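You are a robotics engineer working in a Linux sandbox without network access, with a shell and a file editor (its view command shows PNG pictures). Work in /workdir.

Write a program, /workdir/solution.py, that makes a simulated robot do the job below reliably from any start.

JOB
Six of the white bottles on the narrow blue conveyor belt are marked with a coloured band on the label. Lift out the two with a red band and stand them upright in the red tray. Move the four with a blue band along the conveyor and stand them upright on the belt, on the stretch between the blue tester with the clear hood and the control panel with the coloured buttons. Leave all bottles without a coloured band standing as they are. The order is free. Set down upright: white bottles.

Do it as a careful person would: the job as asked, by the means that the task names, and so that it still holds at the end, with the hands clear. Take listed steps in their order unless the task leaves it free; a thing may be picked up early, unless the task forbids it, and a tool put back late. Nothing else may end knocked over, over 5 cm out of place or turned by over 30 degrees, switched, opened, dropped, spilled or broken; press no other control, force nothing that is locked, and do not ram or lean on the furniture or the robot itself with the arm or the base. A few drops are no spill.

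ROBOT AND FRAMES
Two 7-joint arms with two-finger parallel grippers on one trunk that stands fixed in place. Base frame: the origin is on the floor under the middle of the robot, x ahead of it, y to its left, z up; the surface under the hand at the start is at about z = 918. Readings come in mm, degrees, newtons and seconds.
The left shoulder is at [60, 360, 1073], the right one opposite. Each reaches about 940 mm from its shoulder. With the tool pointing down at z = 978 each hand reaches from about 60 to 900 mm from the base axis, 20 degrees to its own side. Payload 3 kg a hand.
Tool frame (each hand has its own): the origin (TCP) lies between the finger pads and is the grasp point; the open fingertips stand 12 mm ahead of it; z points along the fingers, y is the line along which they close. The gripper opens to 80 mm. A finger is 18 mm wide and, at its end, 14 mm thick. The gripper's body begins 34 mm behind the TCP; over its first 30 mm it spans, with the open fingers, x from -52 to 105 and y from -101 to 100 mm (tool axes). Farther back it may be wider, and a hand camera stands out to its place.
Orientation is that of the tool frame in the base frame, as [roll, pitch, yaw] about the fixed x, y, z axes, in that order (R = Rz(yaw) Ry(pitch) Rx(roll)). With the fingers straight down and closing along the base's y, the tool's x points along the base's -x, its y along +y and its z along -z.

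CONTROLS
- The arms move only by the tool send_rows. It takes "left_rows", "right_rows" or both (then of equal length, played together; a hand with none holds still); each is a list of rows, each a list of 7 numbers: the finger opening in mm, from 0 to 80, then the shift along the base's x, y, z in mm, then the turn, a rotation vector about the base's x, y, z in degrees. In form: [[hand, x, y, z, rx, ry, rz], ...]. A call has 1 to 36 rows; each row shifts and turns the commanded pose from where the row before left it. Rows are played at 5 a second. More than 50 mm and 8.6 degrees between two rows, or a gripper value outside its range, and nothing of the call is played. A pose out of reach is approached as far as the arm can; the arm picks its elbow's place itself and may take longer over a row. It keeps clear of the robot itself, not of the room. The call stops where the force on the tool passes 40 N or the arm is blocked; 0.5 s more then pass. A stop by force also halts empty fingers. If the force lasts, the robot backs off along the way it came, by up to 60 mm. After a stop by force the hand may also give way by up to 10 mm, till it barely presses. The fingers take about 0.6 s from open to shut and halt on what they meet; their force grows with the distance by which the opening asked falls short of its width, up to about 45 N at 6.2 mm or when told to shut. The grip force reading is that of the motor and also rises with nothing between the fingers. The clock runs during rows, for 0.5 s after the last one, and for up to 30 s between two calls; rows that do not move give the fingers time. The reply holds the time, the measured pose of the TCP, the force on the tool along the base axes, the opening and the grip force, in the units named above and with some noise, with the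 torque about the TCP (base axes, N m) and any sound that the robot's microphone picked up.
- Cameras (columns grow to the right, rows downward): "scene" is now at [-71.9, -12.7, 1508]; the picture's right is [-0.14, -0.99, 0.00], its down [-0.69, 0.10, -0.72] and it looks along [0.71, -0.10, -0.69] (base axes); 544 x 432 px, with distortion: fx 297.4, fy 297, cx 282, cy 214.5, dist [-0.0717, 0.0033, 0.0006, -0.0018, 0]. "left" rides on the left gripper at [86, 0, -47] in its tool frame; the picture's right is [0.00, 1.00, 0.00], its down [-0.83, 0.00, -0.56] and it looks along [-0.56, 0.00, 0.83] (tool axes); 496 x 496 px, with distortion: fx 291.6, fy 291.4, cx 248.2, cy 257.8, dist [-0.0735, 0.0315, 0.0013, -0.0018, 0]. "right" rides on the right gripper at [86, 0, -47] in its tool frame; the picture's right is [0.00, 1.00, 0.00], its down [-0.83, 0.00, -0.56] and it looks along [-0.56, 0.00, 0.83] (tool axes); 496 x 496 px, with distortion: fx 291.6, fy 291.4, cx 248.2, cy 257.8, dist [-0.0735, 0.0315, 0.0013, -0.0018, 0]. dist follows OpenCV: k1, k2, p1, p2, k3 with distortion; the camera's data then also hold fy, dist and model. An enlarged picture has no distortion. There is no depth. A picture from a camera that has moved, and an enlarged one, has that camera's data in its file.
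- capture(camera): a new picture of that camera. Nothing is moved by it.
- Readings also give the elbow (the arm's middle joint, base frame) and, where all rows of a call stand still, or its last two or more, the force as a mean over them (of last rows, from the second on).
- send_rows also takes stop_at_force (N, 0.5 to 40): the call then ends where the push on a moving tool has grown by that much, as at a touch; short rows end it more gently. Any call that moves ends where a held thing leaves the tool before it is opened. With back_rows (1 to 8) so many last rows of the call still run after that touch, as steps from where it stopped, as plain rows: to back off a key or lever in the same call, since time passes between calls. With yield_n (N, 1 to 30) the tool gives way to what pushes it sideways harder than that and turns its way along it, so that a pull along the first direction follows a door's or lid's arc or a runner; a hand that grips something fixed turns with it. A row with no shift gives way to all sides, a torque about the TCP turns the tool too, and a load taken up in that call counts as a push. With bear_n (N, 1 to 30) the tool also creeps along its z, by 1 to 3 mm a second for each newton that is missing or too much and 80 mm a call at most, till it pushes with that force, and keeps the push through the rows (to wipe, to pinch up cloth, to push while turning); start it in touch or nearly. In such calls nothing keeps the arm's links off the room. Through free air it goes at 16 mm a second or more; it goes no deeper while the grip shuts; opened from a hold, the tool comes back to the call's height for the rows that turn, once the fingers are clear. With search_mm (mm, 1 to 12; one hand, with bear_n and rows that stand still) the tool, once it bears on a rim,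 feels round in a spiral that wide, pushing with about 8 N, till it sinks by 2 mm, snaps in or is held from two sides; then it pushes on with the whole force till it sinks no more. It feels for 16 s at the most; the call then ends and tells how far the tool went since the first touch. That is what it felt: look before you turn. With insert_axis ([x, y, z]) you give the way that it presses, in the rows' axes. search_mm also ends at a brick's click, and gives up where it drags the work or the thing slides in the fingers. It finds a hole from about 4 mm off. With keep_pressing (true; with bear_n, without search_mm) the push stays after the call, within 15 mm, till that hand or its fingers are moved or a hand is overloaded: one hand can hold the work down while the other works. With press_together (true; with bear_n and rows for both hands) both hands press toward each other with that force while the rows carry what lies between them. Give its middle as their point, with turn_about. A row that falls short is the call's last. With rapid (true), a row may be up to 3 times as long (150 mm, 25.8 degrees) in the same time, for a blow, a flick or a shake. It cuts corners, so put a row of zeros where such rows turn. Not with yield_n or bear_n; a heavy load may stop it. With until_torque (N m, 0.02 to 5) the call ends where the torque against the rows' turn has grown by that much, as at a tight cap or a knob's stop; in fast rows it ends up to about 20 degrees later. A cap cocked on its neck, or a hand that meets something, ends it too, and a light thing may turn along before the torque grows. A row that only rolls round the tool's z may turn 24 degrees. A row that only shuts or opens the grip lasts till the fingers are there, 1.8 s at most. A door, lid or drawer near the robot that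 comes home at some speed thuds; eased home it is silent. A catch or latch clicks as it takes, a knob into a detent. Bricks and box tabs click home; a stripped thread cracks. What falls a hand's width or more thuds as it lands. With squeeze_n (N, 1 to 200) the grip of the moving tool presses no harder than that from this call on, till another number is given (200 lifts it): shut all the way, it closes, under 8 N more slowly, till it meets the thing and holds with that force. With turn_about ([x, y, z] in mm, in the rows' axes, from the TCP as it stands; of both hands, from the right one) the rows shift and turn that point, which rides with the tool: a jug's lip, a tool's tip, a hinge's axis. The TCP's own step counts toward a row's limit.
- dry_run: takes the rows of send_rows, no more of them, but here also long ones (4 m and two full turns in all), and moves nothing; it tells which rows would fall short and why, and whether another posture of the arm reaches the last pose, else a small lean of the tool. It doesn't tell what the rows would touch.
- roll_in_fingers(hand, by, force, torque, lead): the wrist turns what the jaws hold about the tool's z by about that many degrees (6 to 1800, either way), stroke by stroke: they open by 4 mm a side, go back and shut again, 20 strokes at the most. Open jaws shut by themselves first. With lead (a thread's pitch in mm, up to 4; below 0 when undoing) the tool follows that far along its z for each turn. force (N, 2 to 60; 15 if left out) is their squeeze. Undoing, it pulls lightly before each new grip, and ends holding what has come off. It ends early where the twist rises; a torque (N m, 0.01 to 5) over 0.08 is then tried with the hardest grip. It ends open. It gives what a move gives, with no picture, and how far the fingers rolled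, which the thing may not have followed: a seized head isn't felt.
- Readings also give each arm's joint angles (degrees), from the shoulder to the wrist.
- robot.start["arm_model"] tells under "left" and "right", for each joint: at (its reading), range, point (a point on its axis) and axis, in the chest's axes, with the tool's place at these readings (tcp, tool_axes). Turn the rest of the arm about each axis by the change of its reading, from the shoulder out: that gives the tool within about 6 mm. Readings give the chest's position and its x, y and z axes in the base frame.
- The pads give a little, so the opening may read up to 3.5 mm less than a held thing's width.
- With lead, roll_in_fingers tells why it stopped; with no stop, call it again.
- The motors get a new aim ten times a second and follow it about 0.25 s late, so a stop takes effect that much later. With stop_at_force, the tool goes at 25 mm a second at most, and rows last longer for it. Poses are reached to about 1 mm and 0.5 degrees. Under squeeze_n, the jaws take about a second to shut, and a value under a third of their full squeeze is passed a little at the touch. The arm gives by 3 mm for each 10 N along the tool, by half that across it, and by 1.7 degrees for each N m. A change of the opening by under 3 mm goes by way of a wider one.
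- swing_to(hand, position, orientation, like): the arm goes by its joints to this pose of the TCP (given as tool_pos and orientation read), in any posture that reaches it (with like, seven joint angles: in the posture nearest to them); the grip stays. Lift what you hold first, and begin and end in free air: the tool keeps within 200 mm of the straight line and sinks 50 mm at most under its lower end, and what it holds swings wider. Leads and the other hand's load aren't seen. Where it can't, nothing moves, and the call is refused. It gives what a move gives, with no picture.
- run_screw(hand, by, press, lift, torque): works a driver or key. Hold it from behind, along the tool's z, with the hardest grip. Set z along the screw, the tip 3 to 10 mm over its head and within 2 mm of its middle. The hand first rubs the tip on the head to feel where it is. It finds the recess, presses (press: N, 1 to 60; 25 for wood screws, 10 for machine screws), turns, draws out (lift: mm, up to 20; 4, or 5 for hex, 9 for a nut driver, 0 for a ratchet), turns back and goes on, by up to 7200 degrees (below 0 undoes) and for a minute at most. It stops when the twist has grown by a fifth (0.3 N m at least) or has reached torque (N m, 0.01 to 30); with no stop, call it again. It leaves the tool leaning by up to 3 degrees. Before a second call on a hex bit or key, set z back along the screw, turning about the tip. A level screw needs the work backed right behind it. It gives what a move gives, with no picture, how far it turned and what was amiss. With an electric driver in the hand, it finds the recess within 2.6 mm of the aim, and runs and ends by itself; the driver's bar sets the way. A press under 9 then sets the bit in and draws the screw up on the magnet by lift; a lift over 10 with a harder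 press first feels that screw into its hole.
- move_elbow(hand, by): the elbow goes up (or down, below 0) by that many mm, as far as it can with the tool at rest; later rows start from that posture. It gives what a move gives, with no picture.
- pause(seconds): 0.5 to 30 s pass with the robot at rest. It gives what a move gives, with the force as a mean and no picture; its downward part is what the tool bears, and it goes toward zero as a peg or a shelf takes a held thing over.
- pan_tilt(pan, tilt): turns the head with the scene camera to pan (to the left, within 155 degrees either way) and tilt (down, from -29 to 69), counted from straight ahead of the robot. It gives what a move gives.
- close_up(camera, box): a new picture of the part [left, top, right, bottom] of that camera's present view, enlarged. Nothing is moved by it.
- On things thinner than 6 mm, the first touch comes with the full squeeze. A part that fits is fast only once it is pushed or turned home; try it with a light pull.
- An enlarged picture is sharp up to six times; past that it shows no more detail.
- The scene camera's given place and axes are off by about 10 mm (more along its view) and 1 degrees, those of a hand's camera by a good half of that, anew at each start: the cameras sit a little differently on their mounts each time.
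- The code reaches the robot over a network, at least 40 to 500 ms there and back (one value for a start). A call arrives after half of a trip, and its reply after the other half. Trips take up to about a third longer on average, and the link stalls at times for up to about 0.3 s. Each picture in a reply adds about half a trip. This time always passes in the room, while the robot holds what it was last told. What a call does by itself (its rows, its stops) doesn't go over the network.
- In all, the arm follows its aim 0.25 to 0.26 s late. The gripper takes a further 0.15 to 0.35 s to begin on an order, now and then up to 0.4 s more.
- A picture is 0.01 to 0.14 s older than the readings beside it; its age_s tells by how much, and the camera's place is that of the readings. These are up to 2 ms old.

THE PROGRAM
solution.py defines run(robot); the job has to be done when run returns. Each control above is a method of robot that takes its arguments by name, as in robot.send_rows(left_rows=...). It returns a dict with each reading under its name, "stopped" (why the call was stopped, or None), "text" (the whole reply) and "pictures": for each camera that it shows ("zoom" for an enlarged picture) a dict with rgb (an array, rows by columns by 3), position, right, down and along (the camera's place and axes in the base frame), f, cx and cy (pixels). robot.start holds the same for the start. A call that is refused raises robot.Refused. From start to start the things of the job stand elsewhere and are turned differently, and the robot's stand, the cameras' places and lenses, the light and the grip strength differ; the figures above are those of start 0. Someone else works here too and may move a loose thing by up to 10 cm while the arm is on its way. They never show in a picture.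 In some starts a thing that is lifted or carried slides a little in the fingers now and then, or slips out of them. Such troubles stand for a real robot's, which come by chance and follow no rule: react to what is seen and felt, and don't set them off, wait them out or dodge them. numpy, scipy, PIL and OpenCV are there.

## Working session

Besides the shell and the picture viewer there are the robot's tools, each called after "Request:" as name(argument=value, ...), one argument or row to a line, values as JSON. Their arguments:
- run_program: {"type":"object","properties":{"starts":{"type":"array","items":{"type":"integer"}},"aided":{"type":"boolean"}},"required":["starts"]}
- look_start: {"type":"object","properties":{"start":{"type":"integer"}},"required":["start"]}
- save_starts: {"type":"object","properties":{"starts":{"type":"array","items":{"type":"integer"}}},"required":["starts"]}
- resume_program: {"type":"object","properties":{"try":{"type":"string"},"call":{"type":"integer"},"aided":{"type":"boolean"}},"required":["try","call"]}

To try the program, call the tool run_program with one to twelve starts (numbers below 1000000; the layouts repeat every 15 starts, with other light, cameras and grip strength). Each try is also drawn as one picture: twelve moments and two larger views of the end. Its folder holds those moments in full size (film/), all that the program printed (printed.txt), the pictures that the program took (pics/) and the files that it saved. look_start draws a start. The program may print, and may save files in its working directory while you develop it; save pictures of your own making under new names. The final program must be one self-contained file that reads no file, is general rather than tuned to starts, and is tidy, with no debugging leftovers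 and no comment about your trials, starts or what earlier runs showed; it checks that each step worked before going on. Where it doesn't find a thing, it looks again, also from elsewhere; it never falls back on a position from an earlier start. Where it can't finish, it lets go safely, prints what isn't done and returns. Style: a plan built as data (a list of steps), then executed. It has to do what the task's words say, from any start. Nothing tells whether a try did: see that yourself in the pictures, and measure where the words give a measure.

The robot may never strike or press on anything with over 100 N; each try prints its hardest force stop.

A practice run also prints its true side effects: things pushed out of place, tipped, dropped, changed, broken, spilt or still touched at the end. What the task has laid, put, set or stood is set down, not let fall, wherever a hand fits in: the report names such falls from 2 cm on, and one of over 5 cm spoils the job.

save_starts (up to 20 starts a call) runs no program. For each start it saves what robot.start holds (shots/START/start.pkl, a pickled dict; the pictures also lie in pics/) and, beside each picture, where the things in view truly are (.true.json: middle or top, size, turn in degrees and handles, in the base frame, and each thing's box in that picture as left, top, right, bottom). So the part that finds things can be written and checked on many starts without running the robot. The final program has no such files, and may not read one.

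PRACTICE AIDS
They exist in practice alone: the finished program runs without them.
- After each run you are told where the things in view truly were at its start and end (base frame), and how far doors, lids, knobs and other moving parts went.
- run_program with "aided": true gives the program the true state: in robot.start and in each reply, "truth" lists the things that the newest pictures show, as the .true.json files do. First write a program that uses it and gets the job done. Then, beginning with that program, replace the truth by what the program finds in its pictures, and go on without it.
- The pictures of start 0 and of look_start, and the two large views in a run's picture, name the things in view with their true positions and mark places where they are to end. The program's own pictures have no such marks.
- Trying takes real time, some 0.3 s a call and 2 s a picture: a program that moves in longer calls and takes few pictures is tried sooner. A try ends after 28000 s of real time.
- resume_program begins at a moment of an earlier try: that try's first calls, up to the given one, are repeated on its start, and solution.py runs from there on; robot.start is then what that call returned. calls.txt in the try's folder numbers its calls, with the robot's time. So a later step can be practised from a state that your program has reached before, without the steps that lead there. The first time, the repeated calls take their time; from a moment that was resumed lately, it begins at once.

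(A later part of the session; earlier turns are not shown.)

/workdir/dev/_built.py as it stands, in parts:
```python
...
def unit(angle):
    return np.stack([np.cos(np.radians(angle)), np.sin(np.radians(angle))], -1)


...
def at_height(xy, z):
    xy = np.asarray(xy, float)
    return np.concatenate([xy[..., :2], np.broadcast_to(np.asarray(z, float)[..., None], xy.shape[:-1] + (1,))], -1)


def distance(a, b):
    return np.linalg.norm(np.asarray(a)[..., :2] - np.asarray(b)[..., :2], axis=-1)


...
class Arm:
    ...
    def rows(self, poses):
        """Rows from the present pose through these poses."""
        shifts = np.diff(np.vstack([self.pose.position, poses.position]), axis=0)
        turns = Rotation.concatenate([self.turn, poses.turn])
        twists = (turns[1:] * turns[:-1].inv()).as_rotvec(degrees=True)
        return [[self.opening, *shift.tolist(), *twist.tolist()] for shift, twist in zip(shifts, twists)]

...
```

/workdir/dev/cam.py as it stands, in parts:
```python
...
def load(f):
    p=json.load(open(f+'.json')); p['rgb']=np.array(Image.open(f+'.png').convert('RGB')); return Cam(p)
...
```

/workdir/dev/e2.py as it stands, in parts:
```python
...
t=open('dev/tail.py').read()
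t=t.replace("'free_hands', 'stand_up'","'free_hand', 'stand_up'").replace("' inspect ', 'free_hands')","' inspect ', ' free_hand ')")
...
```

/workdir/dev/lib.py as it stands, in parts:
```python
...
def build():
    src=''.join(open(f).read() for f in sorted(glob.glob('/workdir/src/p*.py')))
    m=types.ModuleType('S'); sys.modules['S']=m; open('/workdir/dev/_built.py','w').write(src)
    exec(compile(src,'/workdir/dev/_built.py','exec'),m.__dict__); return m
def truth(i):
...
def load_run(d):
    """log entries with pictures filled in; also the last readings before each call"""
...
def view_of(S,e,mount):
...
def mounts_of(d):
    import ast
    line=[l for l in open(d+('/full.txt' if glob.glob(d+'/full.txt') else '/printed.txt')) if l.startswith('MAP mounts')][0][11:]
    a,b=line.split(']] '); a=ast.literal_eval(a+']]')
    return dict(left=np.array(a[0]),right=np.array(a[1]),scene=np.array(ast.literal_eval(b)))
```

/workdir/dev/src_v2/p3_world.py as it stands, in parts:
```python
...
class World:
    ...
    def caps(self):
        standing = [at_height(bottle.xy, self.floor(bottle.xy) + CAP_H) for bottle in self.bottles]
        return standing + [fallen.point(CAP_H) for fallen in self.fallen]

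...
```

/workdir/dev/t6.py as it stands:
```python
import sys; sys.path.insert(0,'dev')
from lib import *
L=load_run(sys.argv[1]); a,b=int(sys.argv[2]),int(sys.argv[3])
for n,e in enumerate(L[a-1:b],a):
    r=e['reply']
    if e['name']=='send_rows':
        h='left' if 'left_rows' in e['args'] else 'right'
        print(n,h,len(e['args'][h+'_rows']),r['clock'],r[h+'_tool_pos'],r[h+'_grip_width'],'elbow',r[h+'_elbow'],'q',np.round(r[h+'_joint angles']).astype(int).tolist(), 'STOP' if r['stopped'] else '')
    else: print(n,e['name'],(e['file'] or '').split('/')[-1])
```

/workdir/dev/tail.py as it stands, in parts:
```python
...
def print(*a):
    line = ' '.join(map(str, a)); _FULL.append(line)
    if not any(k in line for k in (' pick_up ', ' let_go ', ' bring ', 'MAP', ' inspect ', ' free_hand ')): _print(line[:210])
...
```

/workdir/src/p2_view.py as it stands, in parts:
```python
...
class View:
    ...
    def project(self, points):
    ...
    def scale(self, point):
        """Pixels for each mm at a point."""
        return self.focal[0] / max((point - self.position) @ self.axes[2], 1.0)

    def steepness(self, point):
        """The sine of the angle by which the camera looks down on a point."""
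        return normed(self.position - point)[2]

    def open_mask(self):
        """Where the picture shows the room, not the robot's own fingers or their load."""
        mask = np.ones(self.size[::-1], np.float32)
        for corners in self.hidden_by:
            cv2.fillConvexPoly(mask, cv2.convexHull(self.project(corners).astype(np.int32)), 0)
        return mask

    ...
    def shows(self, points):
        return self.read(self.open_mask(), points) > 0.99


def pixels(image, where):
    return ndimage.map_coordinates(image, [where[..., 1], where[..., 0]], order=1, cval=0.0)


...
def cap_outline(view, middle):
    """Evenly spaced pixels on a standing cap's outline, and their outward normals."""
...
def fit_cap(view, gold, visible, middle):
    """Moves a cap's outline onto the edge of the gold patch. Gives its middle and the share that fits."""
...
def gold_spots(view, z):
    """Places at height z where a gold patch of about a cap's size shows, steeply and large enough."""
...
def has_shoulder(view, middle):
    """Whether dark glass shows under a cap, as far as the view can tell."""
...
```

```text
truly, parts that move: start button slides from 0 (shut) to 4 (open) mm: -0 at the start, -0 to -0 on the way, -0 at the end; stop button slides from 0 (shut) to 4 (open) mm: -0 at the start, -0 to -0 on the way, -0 at the end; jog button slides from 0 (shut) to 4 (open) mm: -0 at the start, -0 to -0 on the way, -0 at the end; test button slides from 0 (shut) to 4 (open) mm: -0 at the start, -0 to -0 on the way, -0 at the end; speed dial turns from 0 (shut) to 90 (open) degrees: 45 at the start, 45 to 45 on the way, 45 at the end; stop gate turns from 0 (shut) to 90 (open) degrees: 0 at the start, 0 to 0 on the way, 0 at the end; direction switch turns from 0 (shut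) to 90 (open) degrees: 0 at the start, 0 to 0 on the way, 0 at the end; tester hood turns from 0 (shut) to 95 (open) degrees: -0 at the start, -0 to -0 on the way, -0 at the end
      #44 HANG slide/off/tilt [12.5, 4.0, 1.0, -3.2, -5.2] shares [0.86, 0.77, 0.94, 0.78, 0.49] at [730.0, -146.0, 1021.0]
  #44 t=103.9 hold_upright right@[730.5, -145.6, 1020.9] w=27.4 [767.0, -386.0]
      #48 HANG slide/off/tilt [14.0, 4.5, -1.0, 0.0, -0.0] shares [0.93, 0.64, 0.97, 0.94, 0.58] at [666.0, -140.0, 1031.0]
      #86 HANG slide/off/tilt [13.0, 1.5, 0.5, 0.2, 0.8] shares [0.95, 0.62, 0.98, 0.94, 0.56] at [728.0, -42.0, 1021.0]
  #86 t=180.6 hold_upright left@[728.1, -41.8, 1021.3] w=27.2 [278.0, 36.0]
      #90 HANG slide/off/tilt [13.5, 3.0, 0.2, 0.5, -0.1] shares [0.96, 0.63, 0.98, 0.97, 0.61] at [668.0, -19.0, 1031.0]
      #104 HANG slide/off/tilt [4.0, 5.5, -0.0, 1.2, -0.0] shares [0.95, 0.64, 0.98, 0.87, 0.64] at [550.0, -34.0, 1019.0]
      #107 HANG slide/off/tilt [4.0, 5.5, 0.0, 1.2, 0.0] shares [0.95, 0.67, 0.97, 0.86, 0.54] at [469.0, -34.0, 1041.0]
      #115 HANG slide/off/tilt [4.7, 6.5, -0.0, 2.2, -0.0] shares [0.74, 0.86, 0.93, 0.86, 0.58] at [279.0, 36.0, 1020.0]
      #152 HANG slide/off/tilt [15.2, -5.0, 0.5, 2.3, -1.9] shares [0.93, 0.59, 0.97, 0.91, 0.6] at [687.0, -126.0, 1020.0]
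  #152 t=292.6 hold_upright right@[687.4, -125.6, 1019.8] w=27.2 [767.0, -314.0]
      #156 HANG slide/off/tilt [15.5, -4.0, -0.0, -0.1, 0.5] shares [0.95, 0.58, 0.96, 0.91, 0.61] at [673.0, -121.0, 1035.0]
END 321

start 65: the program ran to its end; ended at 450 s after 248 calls; force stops 0; side effects: none; picture: runs/017_start65/film.png
truly, at the start (base frame, mm): reject bottle middle [770.0, 128.0, 966.0], turned 90.0 degrees; red reject tray top [392.0, -265.0, 921.0], turned 38.0 degrees; reject bottle middle [777.0, -77.0, 966.0], turned -21.0 degrees; sample bottle middle [771.0, -156.0, 966.0], turned -147.0 degrees; belt's infeed stretch top [770.0, -380.0, 920.0], turned 0.0 degrees; sample bottle middle [770.0, -7.0, 966.0], turned -90.0 degrees; sample bottle middle [770.0, 83.0, 966.0], turned 180.0 degrees; sample bottle middle [770.0, 218.0, 966.0], turned 0.0 degrees; gold cap middle [546.0, 271.0, 1011.0], turned -89.0 degrees; gold cap middle [604.0, 268.0, 1011.0], turned -96.0 degrees; gold cap middle [665.0, 268.0, 1011.0], turned -113.0 degrees; gold cap middle [547.0, 351.0, 1011.0], turned -103.0 degrees; gold cap middle [605.0, 352.0, 1011.0], turned -70.0 degrees; red reject tray middle [392.0, -265.0, 935.0], turned 38.0 degrees; white bottle middle [546.0, 271.0, 968.0], turned -89.0 degrees; white bottle middle [604.0, 268.0, 968.0], turned -96.0 degrees
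truly, at the end (base frame, mm): reject bottle middle [428.0, -243.0, 968.0], turned 90.0 degrees; red reject tray top [392.0, -265.0, 921.0], turned 38.0 degrees; reject bottle middle [360.0, -293.0, 968.0], turned 77.0 degrees; sample bottle middle [771.0, -485.0, 966.0], turned -146.0 degrees; belt's infeed stretch top [770.0, -380.0, 920.0], turned 0.0 degrees; sample bottle middle [772.0, -412.0, 966.0], turned -112.0 degrees; sample bottle middle [771.0, -342.0, 966.0], turned 166.0 degrees; sample bottle middle [772.0, -271.0, 966.0], turned 45.0 degrees; gold cap middle [546.0, 428.0, 1011.0], turned -87.0 degrees; gold cap middle [360.0, -293.0, 1011.0], turned 77.0 degrees; start button middle [557.0, -615.0, 982.0], slid to -0.0 (shut 0.0, open 4.0); white bottle middle [546.0, 428.0, 968.0], turned -87.0 degrees; gold cap middle [547.0, 351.0, 1011.0], turned -103.0 degrees; stop button middle [557.0, -680.0, 982.0], slid to -0.0 (shut 0.0, open 4.0); gold cap middle [604.0, 432.0, 1011.0], turned -112.0 degrees; gold cap middle [428.0, -243.0, 1011.0], turned 90.0 degrees
truly, parts that move: start button slides from 0 (shut) to 4 (open) mm: -0 at the start, -0 to -0 on the way, -0 at the end; stop button slides from 0 (shut) to 4 (open) mm: -0 at the start, -0 to -0 on the way, -0 at the end; jog button slides from 0 (shut) to 4 (open) mm: -0 at the start, -0 to -0 on the way, -0 at the end; test button slides from 0 (shut) to 4 (open) mm: -0 at the start, -0 to -0 on the way, -0 at the end; speed dial turns from 0 (shut) to 90 (open) degrees: 45 at the start, 45 to 45 on the way, 45 at the end; stop gate turns from 0 (shut) to 90 (open) degrees: 0 at the start, 0 to 0 on the way, 0 at the end; direction switch turns from 0 (shut) to 90 (open) degrees: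 0 at the start, 0 to 0 on the way, 0 at the end; tester hood turns from 0 (shut) to 95 (open) degrees: -0 at the start, -0 to -0 on the way, -0 at the end
END 248

start 66: the program ran to its end; ended at 406 s after 264 calls; force stops 0; side effects: none; picture: runs/017_start66/film.png
truly, at the start (base frame, mm): reject bottle middle [770.0, 178.0, 966.0], turned 90.0 degrees; red reject tray top [610.0, -197.0, 921.0], turned -73.0 degrees; reject bottle middle [711.0, -31.0, 964.0], turned -135.0 degrees; sample bottle middle [771.0, -59.0, 966.0], turned -104.0 degrees; belt's infeed stretch top [770.0, -330.0, 920.0], turned 0.0 degrees; sample bottle middle [770.0, 43.0, 966.0], turned -90.0 degrees; sample bottle middle [770.0, 133.0, 966.0], turned 180.0 degrees; sample bottle middle [770.0, 268.0, 966.0], turned 0.0 degrees; gold cap middle [546.0, 321.0, 1011.0], turned -89.0 degrees; gold cap middle [604.0, 318.0, 1011.0], turned -96.0 degrees; gold cap middle [665.0, 318.0, 1011.0], turned -113.0 degrees; white bottle middle [546.0, 321.0, 968.0], turned -89.0 degrees; white bottle middle [604.0, 318.0, 968.0], turned -96.0 degrees; gold cap middle [547.0, 401.0, 1011.0], turned -103.0 degrees; gold cap middle [605.0, 402.0, 1011.0], turned -70.0 degrees; white bottle middle [665.0, 318.0, 968.0], turned -113.0 degrees
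truly, at the end (base frame, mm): reject bottle middle [628.0, -238.0, 968.0], turned 89.0 degrees; red reject tray top [610.0, -197.0, 921.0], turned -73.0 degrees; reject bottle middle [603.0, -157.0, 968.0], turned -135.0 degrees; sample bottle middle [770.0, -436.0, 966.0], turned -111.0 degrees; belt's infeed stretch top [770.0, -330.0, 920.0], turned 0.0 degrees; sample bottle middle [770.0, -362.0, 966.0], turned 165.0 degrees; sample bottle middle [771.0, -290.0, 966.0], turned -165.0 degrees; sample bottle middle [770.0, -218.0, 966.0], turned 45.0 degrees; gold cap middle [546.0, 478.0, 1011.0], turned -87.0 degrees; start button middle [557.0, -565.0, 982.0], slid to -0.0 (shut 0.0, open 4.0); gold cap middle [547.0, 401.0, 1011.0], turned -103.0 degrees; stop button middle [557.0, -630.0, 982.0], slid to -0.0 (shut 0.0, open 4.0); white bottle middle [546.0, 478.0, 968.0], turned -87.0 degrees; gold cap middle [604.0, 482.0, 1011.0], turned -112.0 degrees; jog button middle [557.0, -695.0, 982.0], slid to -0.0 (shut 0.0, open 4.0); white bottle middle [547.0, 401.0, 968.0], turned -103.0 degrees
truly, parts that move: start button slides from 0 (shut) to 4 (open) mm: -0 at the start, -0 to -0 on the way, -0 at the end; stop button slides from 0 (shut) to 4 (open) mm: -0 at the start, -0 to -0 on the way, -0 at the end; jog button slides from 0 (shut) to 4 (open) mm: -0 at the start, -0 to -0 on the way, -0 at the end; test button slides from 0 (shut) to 4 (open) mm: -0 at the start, -0 to -0 on the way, -0 at the end; tester hood turns from 0 (shut) to 95 (open) degrees: -0 at the start, -0 to -0 on the way, -0 at the end; speed dial turns from 0 (shut) to 90 (open) degrees: 45 at the start, 45 to 45 on the way, 45 at the end; stop gate turns from 0 (shut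) to 90 (open) degrees: 0 at the start, 0 to 0 on the way, 0 at the end; direction switch turns from 0 (shut) to 90 (open) degrees: 0 at the start, 0 to 0 on the way, 0 at the end
END 264

start 67: the program ran to its end; ended at 437 s after 273 calls; force stops 0; side effects: none; picture: runs/017_start67/film.png
truly, at the start (base frame, mm): reject bottle middle [770.0, 278.0, 966.0], turned 90.0 degrees; red reject tray top [509.0, -115.0, 921.0], turned 124.0 degrees; reject bottle middle [709.0, 98.0, 964.0], turned 60.0 degrees; sample bottle middle [775.0, -5.0, 966.0], turned 57.0 degrees; belt's infeed stretch top [770.0, -230.0, 920.0], turned 0.0 degrees; sample bottle middle [770.0, 143.0, 966.0], turned -90.0 degrees; sample bottle middle [770.0, 233.0, 966.0], turned 180.0 degrees; sample bottle middle [770.0, 368.0, 966.0], turned 0.0 degrees; red reject tray middle [509.0, -115.0, 935.0], turned 124.0 degrees; gold cap middle [546.0, 421.0, 1011.0], turned -89.0 degrees; gold cap middle [604.0, 418.0, 1011.0], turned -96.0 degrees; gold cap middle [665.0, 418.0, 1011.0], turned -113.0 degrees; white bottle middle [546.0, 421.0, 968.0], turned -89.0 degrees; start button middle [557.0, -465.0, 982.0], slid to -0.0 (shut 0.0, open 4.0); white bottle middle [604.0, 418.0, 968.0], turned -96.0 degrees; gold cap middle [547.0, 501.0, 1011.0], turned -103.0 degrees
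truly, at the end (base frame, mm): reject bottle middle [535.0, -150.0, 968.0], turned 90.0 degrees; red reject tray top [509.0, -115.0, 921.0], turned 123.0 degrees; reject bottle middle [488.0, -78.0, 968.0], turned 60.0 degrees; sample bottle middle [768.0, -337.0, 966.0], turned 42.0 degrees; belt's infeed stretch top [770.0, -230.0, 920.0], turned 0.0 degrees; sample bottle middle [771.0, -264.0, 966.0], turned -89.0 degrees; sample bottle middle [769.0, -191.0, 966.0], turned -179.0 degrees; sample bottle middle [769.0, -118.0, 966.0], turned 45.0 degrees; gold cap middle [546.0, 578.0, 1011.0], turned -87.0 degrees; gold cap middle [547.0, 501.0, 1011.0], turned -103.0 degrees; gold cap middle [546.0, 421.0, 1011.0], turned -89.0 degrees; stop button middle [557.0, -530.0, 982.0], slid to -0.0 (shut 0.0, open 4.0); jog button middle [557.0, -595.0, 982.0], slid to -0.0 (shut 0.0, open 4.0); start button middle [557.0, -465.0, 982.0], slid to -0.0 (shut 0.0, open 4.0); white bottle middle [546.0, 578.0, 968.0], turned -87.0 degrees; white bottle middle [547.0, 501.0, 968.0], turned -103.0 degrees
truly, parts that move: start button slides from 0 (shut) to 4 (open) mm: -0 at the start, -0 to -0 on the way, -0 at the end; stop button slides from 0 (shut) to 4 (open) mm: -0 at the start, -0 to -0 on the way, -0 at the end; jog button slides from 0 (shut) to 4 (open) mm: -0 at the start, -0 to -0 on the way, -0 at the end; test button slides from 0 (shut) to 4 (open) mm: -0 at the start, -0 to -0 on the way, -0 at the end; speed dial turns from 0 (shut) to 90 (open) degrees: 45 at the start, 45 to 45 on the way, 45 at the end; stop gate turns from 0 (shut) to 90 (open) degrees: 0 at the start, 0 to 0 on the way, 0 at the end; direction switch turns from 0 (shut) to 90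 (open) degrees: 0 at the start, 0 to 0 on the way, 0 at the end; tester hood turns from 0 (shut) to 95 (open) degrees: -0 at the start, -0 to -0 on the way, -0 at the end
END 273

start 68: the program ran to its end; ended at 455 s after 283 calls; force stops 0; side effects: none; picture: runs/017_start68/film.png
truly, at the start (base frame, mm): reject bottle middle [770.0, 278.0, 966.0], turned 90.0 degrees; red reject tray top [437.0, 98.0, 921.0], turned -13.0 degrees; reject bottle middle [709.0, 29.0, 964.0], turned 97.0 degrees; sample bottle middle [831.0, 125.0, 964.0], turned 111.0 degrees; belt's infeed stretch top [770.0, -230.0, 920.0], turned 0.0 degrees; sample bottle middle [770.0, 143.0, 966.0], turned -90.0 degrees; sample bottle middle [770.0, 233.0, 966.0], turned 180.0 degrees; sample bottle middle [770.0, 368.0, 966.0], turned 0.0 degrees; gold cap middle [546.0, 421.0, 1011.0], turned -89.0 degrees; gold cap middle [604.0, 418.0, 1011.0], turned -96.0 degrees; gold cap middle [547.0, 501.0, 1011.0], turned -103.0 degrees; gold cap middle [605.0, 502.0, 1011.0], turned -70.0 degrees; gold cap middle [665.0, 418.0, 1011.0], turned -113.0 degrees; white bottle middle [546.0, 421.0, 968.0], turned -89.0 degrees; gold cap middle [666.0, 500.0, 1011.0], turned -90.0 degrees; white bottle middle [604.0, 418.0, 968.0], turned -96.0 degrees
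truly, at the end (base frame, mm): reject bottle middle [480.0, 89.0, 968.0], turned 90.0 degrees; red reject tray top [437.0, 98.0, 921.0], turned -13.0 degrees; reject bottle middle [401.0, 118.0, 968.0], turned 98.0 degrees; sample bottle middle [768.0, -264.0, 966.0], turned 112.0 degrees; belt's infeed stretch top [770.0, -230.0, 920.0], turned 0.0 degrees; sample bottle middle [768.0, -337.0, 966.0], turned -90.0 degrees; sample bottle middle [768.0, -191.0, 966.0], turned 180.0 degrees; sample bottle middle [769.0, -119.0, 966.0], turned 37.0 degrees; gold cap middle [546.0, 578.0, 1011.0], turned -87.0 degrees; gold cap middle [547.0, 501.0, 1011.0], turned -103.0 degrees; gold cap middle [546.0, 421.0, 1011.0], turned -89.0 degrees; stop button middle [557.0, -530.0, 982.0], slid to -0.0 (shut 0.0, open 4.0); jog button middle [557.0, -595.0, 982.0], slid to -0.0 (shut 0.0, open 4.0); white bottle middle [546.0, 578.0, 968.0], turned -87.0 degrees; start button middle [557.0, -465.0, 982.0], slid to -0.0 (shut 0.0, open 4.0); white bottle middle [547.0, 501.0, 968.0], turned -103.0 degrees
truly, parts that move: speed dial turns from 0 (shut) to 90 (open) degrees: 45 at the start, 45 to 45 on the way, 45 at the end; start button slides from 0 (shut) to 4 (open) mm: -0 at the start, -0 to -0 on the way, -0 at the end; stop button slides from 0 (shut) to 4 (open) mm: -0 at the start, -0 to -0 on the way, -0 at the end; jog button slides from 0 (shut) to 4 (open) mm: -0 at the start, -0 to -0 on the way, -0 at the end; test button slides from 0 (shut) to 4 (open) mm: -0 at the start, -0 to -0 on the way, -0 at the end; stop gate turns from 0 (shut) to 90 (open) degrees: 0 at the start, 0 to 0 on the way, 0 at the end; direction switch turns from 0 (shut) to 90 (open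) degrees: 0 at the start, 0 to 0 on the way, 0 at the end; left table drawer slides from 0 (shut) to 300 (open) mm: 0 at the start, 0 to 0 on the way, 0 at the end
END 283

start 69: the program ran to its end; ended at 461 s after 272 calls; force stops 0; side effects: none; picture: runs/017_start69/film.png
truly, at the start (base frame, mm): reject bottle middle [770.0, 228.0, 966.0], turned 90.0 degrees; red reject tray top [443.0, -228.0, 921.0], turned 54.0 degrees; reject bottle middle [713.0, 62.0, 964.0], turned -20.0 degrees; sample bottle middle [819.0, -12.0, 964.0], turned -175.0 degrees; belt's infeed stretch top [770.0, -280.0, 920.0], turned 0.0 degrees; sample bottle middle [770.0, 93.0, 966.0], turned -90.0 degrees; sample bottle middle [770.0, 183.0, 966.0], turned 180.0 degrees; sample bottle middle [770.0, 318.0, 966.0], turned 0.0 degrees; gold cap middle [604.0, 368.0, 1011.0], turned -96.0 degrees; red reject tray middle [443.0, -228.0, 935.0], turned 54.0 degrees; gold cap middle [665.0, 368.0, 1011.0], turned -113.0 degrees; gold cap middle [546.0, 371.0, 1011.0], turned -89.0 degrees; gold cap middle [770.0, 228.0, 1009.0], turned 90.0 degrees; gold cap middle [772.0, 272.0, 1009.0], turned -63.0 degrees; gold cap middle [770.0, 183.0, 1009.0], turned 180.0 degrees; gold cap middle [770.0, 318.0, 1009.0], turned 0.0 degrees
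truly, at the end (base frame, mm): reject bottle middle [472.0, -196.0, 968.0], turned 90.0 degrees; red reject tray top [443.0, -228.0, 921.0], turned 54.0 degrees; reject bottle middle [423.0, -262.0, 968.0], turned -20.0 degrees; sample bottle middle [770.0, -385.0, 966.0], turned 148.0 degrees; belt's infeed stretch top [770.0, -280.0, 920.0], turned 0.0 degrees; sample bottle middle [768.0, -312.0, 966.0], turned -97.0 degrees; sample bottle middle [770.0, -241.0, 966.0], turned 180.0 degrees; sample bottle middle [770.0, -169.0, 966.0], turned 30.0 degrees; gold cap middle [546.0, 528.0, 1011.0], turned -87.0 degrees; gold cap middle [547.0, 451.0, 1011.0], turned -103.0 degrees; start button middle [557.0, -515.0, 982.0], slid to -0.0 (shut 0.0, open 4.0); stop button middle [557.0, -580.0, 982.0], slid to -0.0 (shut 0.0, open 4.0); white bottle middle [546.0, 528.0, 968.0], turned -87.0 degrees; gold cap middle [546.0, 371.0, 1011.0], turned -89.0 degrees; gold cap middle [604.0, 532.0, 1011.0], turned -112.0 degrees; jog button middle [557.0, -645.0, 982.0], slid to -0.0 (shut 0.0, open 4.0)
truly, parts that move: start button slides from 0 (shut) to 4 (open) mm: -0 at the start, -0 to -0 on the way, -0 at the end; stop button slides from 0 (shut) to 4 (open) mm: -0 at the start, -0 to -0 on the way, -0 at the end; jog button slides from 0 (shut) to 4 (open) mm: -0 at the start, -0 to -0 on the way, -0 at the end; test button slides from 0 (shut) to 4 (open) mm: -0 at the start, -0 to -0 on the way, -0 at the end; speed dial turns from 0 (shut) to 90 (open) degrees: 45 at the start, 45 to 45 on the way, 45 at the end; stop gate turns from 0 (shut) to 90 (open) degrees: 0 at the start, 0 to 0 on the way, 0 at the end; direction switch turns from 0 (shut) to 90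 (open) degrees: 0 at the start, 0 to 0 on the way, 0 at the end; counter reset button slides from 0 (shut) to 4 (open) mm: -0 at the start, -0 to -0 on the way, -0 at the end
END 272

start 70: the program ran to its end; ended at 430 s after 288 calls; force stops 0; side effects: none; picture: runs/017_start70/film.png
truly, at the start (base frame, mm): reject bottle middle [820.0, 228.0, 966.0], turned 90.0 degrees; red reject tray top [550.0, -183.0, 921.0], turned 25.0 degrees; reject bottle middle [773.0, 59.0, 964.0], turned 82.0 degrees; sample bottle middle [820.0, -52.0, 966.0], turned -39.0 degrees; belt's infeed stretch top [820.0, -280.0, 920.0], turned 0.0 degrees; sample bottle middle [820.0, 93.0, 966.0], turned -90.0 degrees; sample bottle middle [820.0, 183.0, 966.0], turned 180.0 degrees; sample bottle middle [820.0, 318.0, 966.0], turned 0.0 degrees; gold cap middle [596.0, 371.0, 1011.0], turned -89.0 degrees; gold cap middle [654.0, 368.0, 1011.0], turned -96.0 degrees; gold cap middle [597.0, 451.0, 1011.0], turned -103.0 degrees; white bottle middle [596.0, 371.0, 968.0], turned -89.0 degrees; gold cap middle [715.0, 368.0, 1011.0], turned -113.0 degrees; gold cap middle [655.0, 452.0, 1011.0], turned -70.0 degrees; white bottle middle [654.0, 368.0, 968.0], turned -96.0 degrees; red reject tray middle [550.0, -183.0, 935.0], turned 25.0 degrees
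truly, at the end (base frame, mm): reject bottle middle [590.0, -165.0, 968.0], turned 90.0 degrees; red reject tray top [550.0, -183.0, 921.0], turned 25.0 degrees; reject bottle middle [514.0, -199.0, 968.0], turned 82.0 degrees; sample bottle middle [818.0, -386.0, 966.0], turned -54.0 degrees; belt's infeed stretch top [820.0, -280.0, 920.0], turned 0.0 degrees; sample bottle middle [819.0, -314.0, 966.0], turned -81.0 degrees; sample bottle middle [818.0, -242.0, 966.0], turned 158.0 degrees; sample bottle middle [817.0, -170.0, 966.0], turned 15.0 degrees; gold cap middle [596.0, 528.0, 1011.0], turned -87.0 degrees; gold cap middle [597.0, 451.0, 1011.0], turned -103.0 degrees; start button middle [607.0, -515.0, 982.0], slid to -0.0 (shut 0.0, open 4.0); stop button middle [607.0, -580.0, 982.0], slid to -0.0 (shut 0.0, open 4.0); white bottle middle [596.0, 528.0, 968.0], turned -87.0 degrees; gold cap middle [596.0, 371.0, 1011.0], turned -89.0 degrees; jog button middle [607.0, -645.0, 982.0], slid to -0.0 (shut 0.0, open 4.0); white bottle middle [597.0, 451.0, 968.0], turned -103.0 degrees
truly, parts that move: start button slides from 0 (shut) to 4 (open) mm: -0 at the start, -0 to -0 on the way, -0 at the end; stop button slides from 0 (shut) to 4 (open) mm: -0 at the start, -0 to -0 on the way, -0 at the end; jog button slides from 0 (shut) to 4 (open) mm: -0 at the start, -0 to -0 on the way, -0 at the end; test button slides from 0 (shut) to 4 (open) mm: -0 at the start, -0 to -0 on the way, -0 at the end; speed dial turns from 0 (shut) to 90 (open) degrees: 45 at the start, 45 to 45 on the way, 45 at the end; stop gate turns from 0 (shut) to 90 (open) degrees: 0 at the start, 0 to 0 on the way, 0 at the end; direction switch turns from 0 (shut) to 90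 (open) degrees: 0 at the start, 0 to 0 on the way, 0 at the end; tester hood turns from 0 (shut) to 95 (open) degrees: -0 at the start, -0 to -0 on the way, -0 at the end
      #116 HANG slide/off/tilt [15.5, 2.5, 0.5, 0.5, -0.5] shares [0.94, 0.66, 0.97, 0.87, 0.56] at [718.0, -77.0, 1020.0]
  #116 t=182.7 hold_upright right@[718.2, -77.2, 1020.4] w=27.4 [819.0, -314.0]
      #120 HANG slide/off/tilt [15.5, 3.2, 0.4, 0.2, 0.5] shares [0.95, 0.65, 0.97, 0.94, 0.55] at [718.0, -79.0, 1033.0]
END 288

start 71: the program ran to its end; ended at 470 s after 303 calls; force stops 0; side effects: none; picture: runs/017_start71/film.png
truly, at the start (base frame, mm): reject bottle middle [770.0, 228.0, 966.0], turned 90.0 degrees; red reject tray top [471.0, -73.0, 921.0], turned 96.0 degrees; reject bottle middle [770.0, 48.0, 966.0], turned 0.0 degrees; sample bottle middle [780.0, -34.0, 966.0], turned 28.0 degrees; belt's infeed stretch top [770.0, -280.0, 920.0], turned 0.0 degrees; sample bottle middle [770.0, 93.0, 966.0], turned -90.0 degrees; sample bottle middle [770.0, 183.0, 966.0], turned 180.0 degrees; sample bottle middle [770.0, 318.0, 966.0], turned 0.0 degrees; gold cap middle [546.0, 371.0, 1011.0], turned -89.0 degrees; gold cap middle [604.0, 368.0, 1011.0], turned -96.0 degrees; gold cap middle [547.0, 451.0, 1011.0], turned -103.0 degrees; white bottle middle [546.0, 371.0, 968.0], turned -89.0 degrees; gold cap middle [605.0, 452.0, 1011.0], turned -70.0 degrees; gold cap middle [665.0, 368.0, 1011.0], turned -113.0 degrees; white bottle middle [604.0, 368.0, 968.0], turned -96.0 degrees; gold cap middle [780.0, -34.0, 1009.0], turned 28.0 degrees
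truly, at the end (base frame, mm): reject bottle middle [476.0, -117.0, 968.0], turned 90.0 degrees; red reject tray top [471.0, -73.0, 921.0], turned 96.0 degrees; reject bottle middle [468.0, -34.0, 968.0], turned 1.0 degrees; sample bottle middle [766.0, -380.0, 966.0], turned 28.0 degrees; belt's infeed stretch top [770.0, -280.0, 920.0], turned 0.0 degrees; sample bottle middle [765.0, -310.0, 966.0], turned -90.0 degrees; sample bottle middle [767.0, -238.0, 966.0], turned -172.0 degrees; sample bottle middle [767.0, -167.0, 966.0], turned 37.0 degrees; gold cap middle [546.0, 528.0, 1011.0], turned -87.0 degrees; gold cap middle [547.0, 451.0, 1011.0], turned -103.0 degrees; start button middle [557.0, -515.0, 982.0], slid to -0.0 (shut 0.0, open 4.0); stop button middle [557.0, -580.0, 982.0], slid to -0.0 (shut 0.0, open 4.0); white bottle middle [546.0, 528.0, 968.0], turned -87.0 degrees; gold cap middle [604.0, 532.0, 1011.0], turned -112.0 degrees; gold cap middle [546.0, 371.0, 1011.0], turned -89.0 degrees; jog button middle [557.0, -645.0, 982.0], slid to -0.0 (shut 0.0, open 4.0)
truly, parts that move: test button slides from 0 (shut) to 4 (open) mm: -0 at the start, -0 to -0 on the way, -0 at the end; start button slides from 0 (shut) to 4 (open) mm: -0 at the start, -0 to -0 on the way, -0 at the end; stop button slides from 0 (shut) to 4 (open) mm: -0 at the start, -0 to -0 on the way, -0 at the end; jog button slides from 0 (shut) to 4 (open) mm: -0 at the start, -0 to -0 on the way, -0 at the end; speed dial turns from 0 (shut) to 90 (open) degrees: 45 at the start, 45 to 45 on the way, 45 at the end; stop gate turns from 0 (shut) to 90 (open) degrees: 0 at the start, 0 to 0 on the way, 0 at the end; direction switch turns from 0 (shut) to 90 (open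) degrees: 0 at the start, 0 to 0 on the way, 0 at the end; tester hood turns from 0 (shut) to 95 (open) degrees: -0 at the start, -0 to -0 on the way, -0 at the end
bring: the bottle is not where it was seen
  #35 t=72.0 search blue
bring: the bottle is not where it was seen
  #40 t=77.6 search blue
bring: the bottle is not where it was seen
  #45 t=83.0 search blue
bring: the bottle is not where it was seen
  #50 t=88.6 search blue
bring: the bottle is not where it was seen
  #55 t=94.3 search blue
bring: the bottle is not where it was seen
  #60 t=100.0 search blue
bring: the bottle is not where it was seen
  #65 t=105.8 search blue
END 303

start 72: the program ran to its end; ended at 556 s after 277 calls; force stops 0; side effects: none; picture: runs/017_start72/film.png
truly, at the start (base frame, mm): reject bottle middle [770.0, 228.0, 966.0], turned 90.0 degrees; red reject tray top [412.0, -238.0, 921.0], turned -134.0 degrees; reject bottle middle [770.0, 48.0, 966.0], turned 0.0 degrees; sample bottle middle [711.0, 34.0, 964.0], turned -62.0 degrees; belt's infeed stretch top [770.0, -280.0, 920.0], turned 0.0 degrees; sample bottle middle [770.0, 93.0, 966.0], turned -90.0 degrees; sample bottle middle [770.0, 183.0, 966.0], turned 180.0 degrees; sample bottle middle [770.0, 318.0, 966.0], turned 0.0 degrees; gold cap middle [604.0, 368.0, 1011.0], turned -96.0 degrees; gold cap middle [665.0, 368.0, 1011.0], turned -113.0 degrees; gold cap middle [546.0, 371.0, 1011.0], turned -89.0 degrees; gold cap middle [770.0, 318.0, 1009.0], turned 0.0 degrees; gold cap middle [605.0, 452.0, 1011.0], turned -70.0 degrees; gold cap middle [666.0, 450.0, 1011.0], turned -90.0 degrees; white bottle middle [604.0, 368.0, 968.0], turned -96.0 degrees; white bottle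 middle [665.0, 368.0, 968.0], turned -113.0 degrees
truly, at the end (base frame, mm): reject bottle middle [442.0, -209.0, 968.0], turned 83.0 degrees; red reject tray top [412.0, -238.0, 921.0], turned -134.0 degrees; reject bottle middle [381.0, -270.0, 968.0], turned 0.0 degrees; sample bottle middle [767.0, -384.0, 966.0], turned -62.0 degrees; belt's infeed stretch top [770.0, -280.0, 920.0], turned 0.0 degrees; sample bottle middle [769.0, -311.0, 966.0], turned -89.0 degrees; sample bottle middle [771.0, -241.0, 966.0], turned -173.0 degrees; sample bottle middle [768.0, -169.0, 966.0], turned 30.0 degrees; gold cap middle [546.0, 528.0, 1011.0], turned -87.0 degrees; gold cap middle [547.0, 451.0, 1011.0], turned -103.0 degrees; start button middle [557.0, -515.0, 982.0], slid to -0.0 (shut 0.0, open 4.0); stop button middle [557.0, -580.0, 982.0], slid to -0.0 (shut 0.0, open 4.0); white bottle middle [546.0, 528.0, 968.0], turned -87.0 degrees; gold cap middle [546.0, 371.0, 1011.0], turned -89.0 degrees; gold cap middle [604.0, 532.0, 1011.0], turned -112.0 degrees; gold cap middle [381.0, -270.0, 1011.0], turned 0.0 degrees
truly, parts that move: test button slides from 0 (shut) to 4 (open) mm: -0 at the start, -0 to -0 on the way, -0 at the end; start button slides from 0 (shut) to 4 (open) mm: -0 at the start, -0 to -0 on the way, -0 at the end; stop button slides from 0 (shut) to 4 (open) mm: -0 at the start, -0 to -0 on the way, -0 at the end; jog button slides from 0 (shut) to 4 (open) mm: -0 at the start, -0 to -0 on the way, -0 at the end; speed dial turns from 0 (shut) to 90 (open) degrees: 45 at the start, 45 to 45 on the way, 45 at the end; stop gate turns from 0 (shut) to 90 (open) degrees: 0 at the start, 0 to 0 on the way, 0 at the end; direction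 switch turns from 0 (shut) to 90 (open) degrees: 0 at the start, 0 to 0 on the way, 0 at the end; tester hood turns from 0 (shut) to 95 (open) degrees: -0 at the start, -0 to -0 on the way, -0 at the end
END 277
```

```bash
cd /workdir; cat dev/t15.py; python3 dev/t6.py runs/017_start71 30 42 | cut -c1-120; python3 dev/t15.py 017_start71 35
```

```text
import sys; sys.path.insert(0,'dev')
from lib import *; S=build(); import cv2
d='runs/'+sys.argv[1]; L=load_run(d); e=L[int(sys.argv[2])-1]; h=e['args']['camera']; v=view_of(S,e,mounts_of(d)[h])
im=v.rgb.copy(); g=np.dstack([(v.gold*255).astype(np.uint8)]*3)
print('tcp',v.arm.pose)
for m in S.gold_spots(v,1008.5):
    m2,fit=S.fit_cap(v,v.gold,v.open_mask(),m); o,_=S.cap_outline(v,m2)
    inside=v.project(m2)+(o-v.project(m2))*np.array([.35,.7])[:,None,None]
    print(m,m2,'fit %.2f inside %.2f'%(fit,S.pixels(v.gold,inside).mean()),S.has_shoulder(v,m2))
    for p in o: cv2.circle(im,tuple(np.rint(p).astype(int)),1,(0,255,0),-1)
cv2.imwrite('dev/a.png',cv2.resize(np.hstack([im,g]),None,fx=1.6,fy=1.6)[...,::-1])
30 right 9 66.2 [671.1, -404.0, 1203.4] 80.0 elbow [194.2, -372.2, 1371.4] q [-9, 10, 5, 87, 0, 84, 39] 
31 capture 041_right
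32 capture 042_scene
33 right 16 72.0 [780.0, -34.6, 1051.4] 42.0 elbow [314.6, -270.5, 1259.7] q [15, 41, 17, 67, -21, 62, 35] 
34 close_up 044_zoom
35 capture 045_right
36 right 7 74.6 [723.5, -60.0, 1142.1] 80.0 elbow [268.8, -303.2, 1320.1] q [6, 28, 25, 75, -13, 70, 6] 
37 capture 048_right
38 right 7 77.6 [779.1, -33.3, 1050.8] 42.1 elbow [309.0, -265.3, 1258.8] q [15, 41, 16, 66, -20, 62, 34] 
39 close_up 051_zoom
40 capture 052_right
41 right 7 80.2 [724.4, -59.6, 1142.4] 79.8 elbow [270.6, -301.0, 1317.0] q [6, 28, 24, 74, -12, 70, 6] 
42 capture 054_right
tcp Pose(position=array([ 780. ,  -34.6, 1051.4]), yaw=np.float64(-0.19999999999998863), lean=np.float64(15.000000000000002), roll=np.float64(0.3000000000000137))
[ 775.   -30.  1008.5] [ 780.76  -33.24 1008.5 ] fit 0.84 inside 0.51 True
[ 777.5   50.  1008.5] [ 770.64   49.16 1008.5 ] fit 0.67 inside 0.65 True
```

View /workdir/dev/a.png

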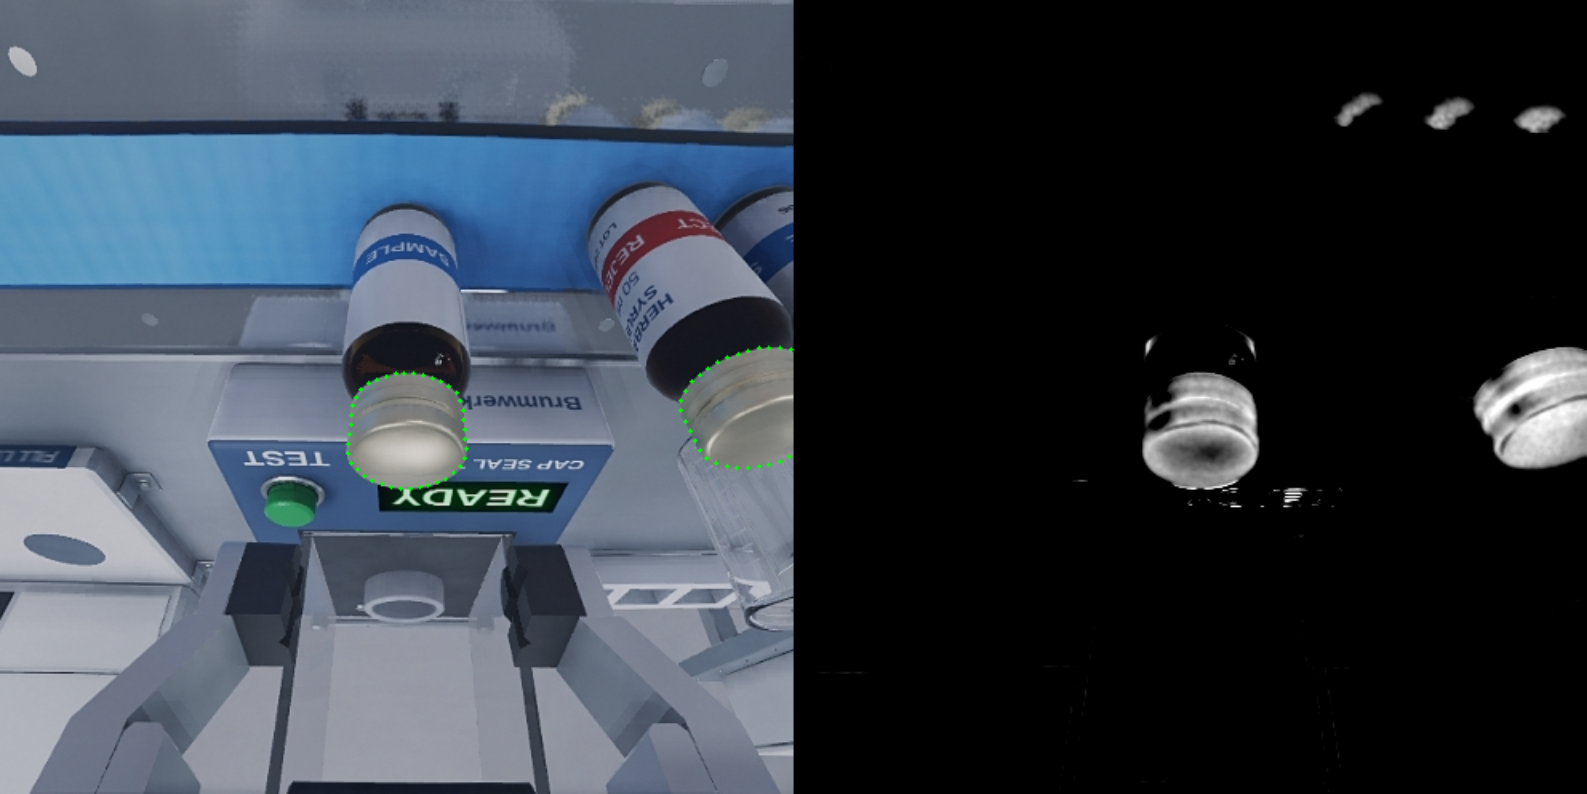

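```bash
cd /workdir; cat > dev/t20.py <<'E'
# cap candidates vs truth
import sys; sys.path.insert(0,'dev')
from lib import *; S=build()
from multiprocessing import Pool
def one(d):
    L=load_run(d); M=mounts_of(d); st=int(d.split('start')[1]); T0=truth(st); rows=[]; miss=[]
    plain=[b[:2] for b in T0['B'] if b[2] is None]
    for n,e in enumerate(L,1):
        if e['name']=='capture' and e['args']['camera']!='scene':
            h=e['args']['camera']
            if e['last'][h+'_grip_width']<38: continue
            S_find=S.find_caps; S.find_caps=lambda v:None
            v=view_of(S,e,M[h]); S.find_caps=S_find
            B=[t['centre'][:2] for t in e['reply']['truth'] if t['name'] in('sample bottle','reject bottle') and t['tilt']<5]
            A=np.array(B+plain); vis=v.open_mask(); got=[]
            for m in S.gold_spots(v,1008.5):
                m2,fit=S.fit_cap(v,v.gold,vis,m); o,_=S.cap_outline(v,m2)
                ins=v.project(m2)+(o-v.project(m2))*np.array([.35,.7])[:,None,None]
                dist=S.distance(A,m2).min()
                if m2[0]<T0['X0']+100: rows.append((st,n,dist,fit,S.pixels(v.gold,ins).mean(),S.has_shoulder(v,m2),v.scale(m2),*m2[:2]))
                got.append(m2)
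            for b in B:
                c=S.at_height(b,1008.5)
                if v.scale(c)>1.6 and v.steepness(c)>0.45 and v.shows(S.at_height(b+18*S.unit(np.arange(0,360,45)),1012)).all() and (not got or S.distance(np.array(got),c).min()>6): miss.append((st,n,b))
    return rows,miss
if __name__=='__main__':
    R=Pool(2).map(one,sys.argv[1:]); pickle.dump(R,open('dev/caps.pkl','wb'))
E
time python3 dev/t20.py runs/01[567]_*; cat > dev/t21.py <<'E'
import pickle,numpy as np; np.set_printoptions(suppress=True,precision=2,linewidth=150)
R=pickle.load(open('dev/caps.pkl','rb')); r=np.array(sum((a for a,b in R),[]),float); print('missed',sum((b for a,b in R),[]))
near=r[r[:,6]>1.6]; t=near[(near[:,2]<5)&(near[:,3]>0.3)]
print(len(t),'close true: fit',np.percentile(t[:,3],[0,1,5,50]),'inside',np.percentile(t[:,4],[0,1,5,50]))
f=r[(r[:,2]>10)&(r[:,3]>0.4)&(r[:,4]>0.25)]
print(len(f)); acc=f[(f[:,3]>0.5)&((f[:,5]>0)|((f[:,3]>0.8)&(f[:,6]>1.5)))]; print(acc[np.argsort(-acc[:,4])][:40])
for st in np.unique(t[:,0]): m=t[t[:,0]==st]; print(int(st),np.median(m[:,3:5],0),end='; ')
E
python3 dev/t21.py
```

```text
missed []
1206 close true: fit [0.3  0.35 0.51 0.93] inside [0.09 0.24 0.5  0.87]
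3
[[ 53.    19.    11.19   0.78   0.98   1.     1.03 761.55 360.66]
 [ 53.    22.    10.96   0.71   0.82   1.     0.8  761.45 361.14]]
45 [0.92 0.88]; 47 [0.96 0.9 ]; 49 [0.95 0.86]; 52 [0.92 0.85]; 53 [0.94 0.88]; 54 [0.93 0.82]; 55 [0.9  0.88]; 56 [0.93 0.9 ]; 57 [0.93 0.86]; 58 [0.95 0.86]; 59 [0.95 0.9 ]; 60 [0.95 0.89]; 61 [0.96 0.88]; 62 [0.91 0.87]; 63 [0.93 0.89]; 64 [0.92 0.86]; 65 [0.93 0.84]; 66 [0.93 0.86]; 67 [0.91 0.79]; 68 [0.93 0.86]; 69 [0.95 0.91]; 70 [0.94 0.89]; 71 [0.86 0.78]; 72 [0.91 0.87]; 
real	0m51.684s
user	1m30.517s
sys	0m6.383s
```

```bash
cd /workdir; cat >> dev/t21.py <<'E'
print()
ok=r[(r[:,3]>0.7)&(r[:,4]>0.5)]
for st in np.unique(t[:,0]):
    m=ok[ok[:,0]==st]; print(int(st),[np.percentile(m[(m[:,6]>a)&(m[:,6]<=b),2],[50,90,100]).round(1).tolist() for a,b in((0.5,1),(1,1.6),(1.6,9))])
print(ok[(ok[:,0]==53)&(ok[:,2]>4)][:30])
E
python3 dev/t21.py | tail -56
```

```text
missed []
1206 close true: fit [0.3  0.35 0.51 0.93] inside [0.09 0.24 0.5  0.87]
3
[[ 53.    19.    11.19   0.78   0.98   1.     1.03 761.55 360.66]
 [ 53.    22.    10.96   0.71   0.82   1.     0.8  761.45 361.14]]
45 [0.92 0.88]; 47 [0.96 0.9 ]; 49 [0.95 0.86]; 52 [0.92 0.85]; 53 [0.94 0.88]; 54 [0.93 0.82]; 55 [0.9  0.88]; 56 [0.93 0.9 ]; 57 [0.93 0.86]; 58 [0.95 0.86]; 59 [0.95 0.9 ]; 60 [0.95 0.89]; 61 [0.96 0.88]; 62 [0.91 0.87]; 63 [0.93 0.89]; 64 [0.92 0.86]; 65 [0.93 0.84]; 66 [0.93 0.86]; 67 [0.91 0.79]; 68 [0.93 0.86]; 69 [0.95 0.91]; 70 [0.94 0.89]; 71 [0.86 0.78]; 72 [0.91 0.87]; 
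45 [[0.6, 0.9, 1.2], [0.8, 1.5, 1.8], [0.9, 2.3, 4.1]]
47 [[3.3, 4.3, 4.9], [1.1, 1.9, 2.9], [1.0, 2.3, 2.9]]
49 [[1.1, 2.1, 4.2], [1.1, 1.8, 2.5], [0.9, 2.2, 3.4]]
52 [[2.7, 5.9, 7.1], [0.9, 2.4, 3.8], [0.9, 2.7, 3.0]]
53 [[3.8, 8.6, 11.0], [1.2, 4.3, 11.2], [1.3, 2.7, 4.5]]
54 [[2.2, 4.5, 5.7], [1.2, 2.5, 3.6], [1.5, 3.1, 3.9]]
55 [[1.4, 2.2, 2.6], [1.1, 2.6, 3.6], [1.1, 2.7, 3.3]]
56 [[0.5, 1.7, 2.2], [0.8, 1.6, 2.0], [0.8, 2.4, 2.9]]
57 [[2.3, 4.1, 4.5], [1.5, 2.8, 4.2], [1.5, 3.4, 4.4]]
58 [[1.1, 2.3, 2.7], [0.7, 1.6, 3.1], [0.9, 2.3, 4.2]]
59 [[1.2, 2.4, 2.6], [0.9, 1.8, 4.9], [1.2, 3.1, 4.1]]
60 [[1.1, 2.5, 4.5], [0.9, 1.8, 2.5], [1.4, 3.4, 3.7]]
61 [[1.7, 2.2, 2.5], [0.8, 1.3, 1.7], [1.2, 1.8, 3.2]]
62 [[1.9, 2.7, 2.8], [0.7, 1.7, 3.1], [0.8, 2.6, 3.9]]
63 [[1.4, 1.9, 2.3], [0.9, 2.0, 3.6], [1.0, 2.1, 5.7]]
64 [[1.6, 2.6, 3.4], [1.1, 1.8, 2.0], [1.6, 3.7, 3.9]]
65 [[2.1, 5.3, 5.8], [1.0, 3.2, 4.5], [1.2, 2.6, 3.5]]
66 [[1.4, 2.0, 2.7], [0.9, 1.8, 2.9], [0.8, 2.1, 2.5]]
67 [[1.0, 2.3, 2.8], [0.6, 1.7, 3.2], [0.9, 2.1, 2.7]]
68 [[2.3, 3.0, 3.1], [0.8, 1.9, 3.2], [0.9, 2.7, 3.9]]
69 [[3.1, 3.9, 4.5], [0.7, 1.7, 2.5], [0.9, 2.0, 2.2]]
70 [[0.8, 1.7, 2.4], [0.8, 2.1, 3.1], [1.5, 3.0, 3.8]]
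71 [[0.7, 2.2, 2.9], [0.6, 1.9, 4.2], [1.1, 2.4, 3.0]]
72 [[2.5, 3.3, 4.2], [0.9, 1.9, 2.6], [0.9, 2.0, 2.8]]
[[  53.     10.      5.58    0.8     0.75    1.      1.07  708.38   34.54]
 [  53.     19.     11.19    0.78    0.98    1.      1.03  761.55  360.66]
 [  53.     19.      5.54    0.93    0.98    1.      1.09  765.43  274.87]
 [  53.     19.      6.8     0.95    0.99    1.      1.05  766.81  317.62]
 [  53.     22.     10.96    0.71    0.82    1.      0.8   761.45  361.14]
 [  53.     22.      7.1     0.74    0.83    1.      0.84  766.03  318.17]
 [  53.     28.      7.54    0.7     0.91    1.      0.98  765.63  317.98]
 [  53.    290.      4.5     0.98    0.86    1.      2.33  771.88 -195.3 ]
 [  53.    300.      4.64    0.9     0.83    1.      1.35  774.6  -340.57]]
```

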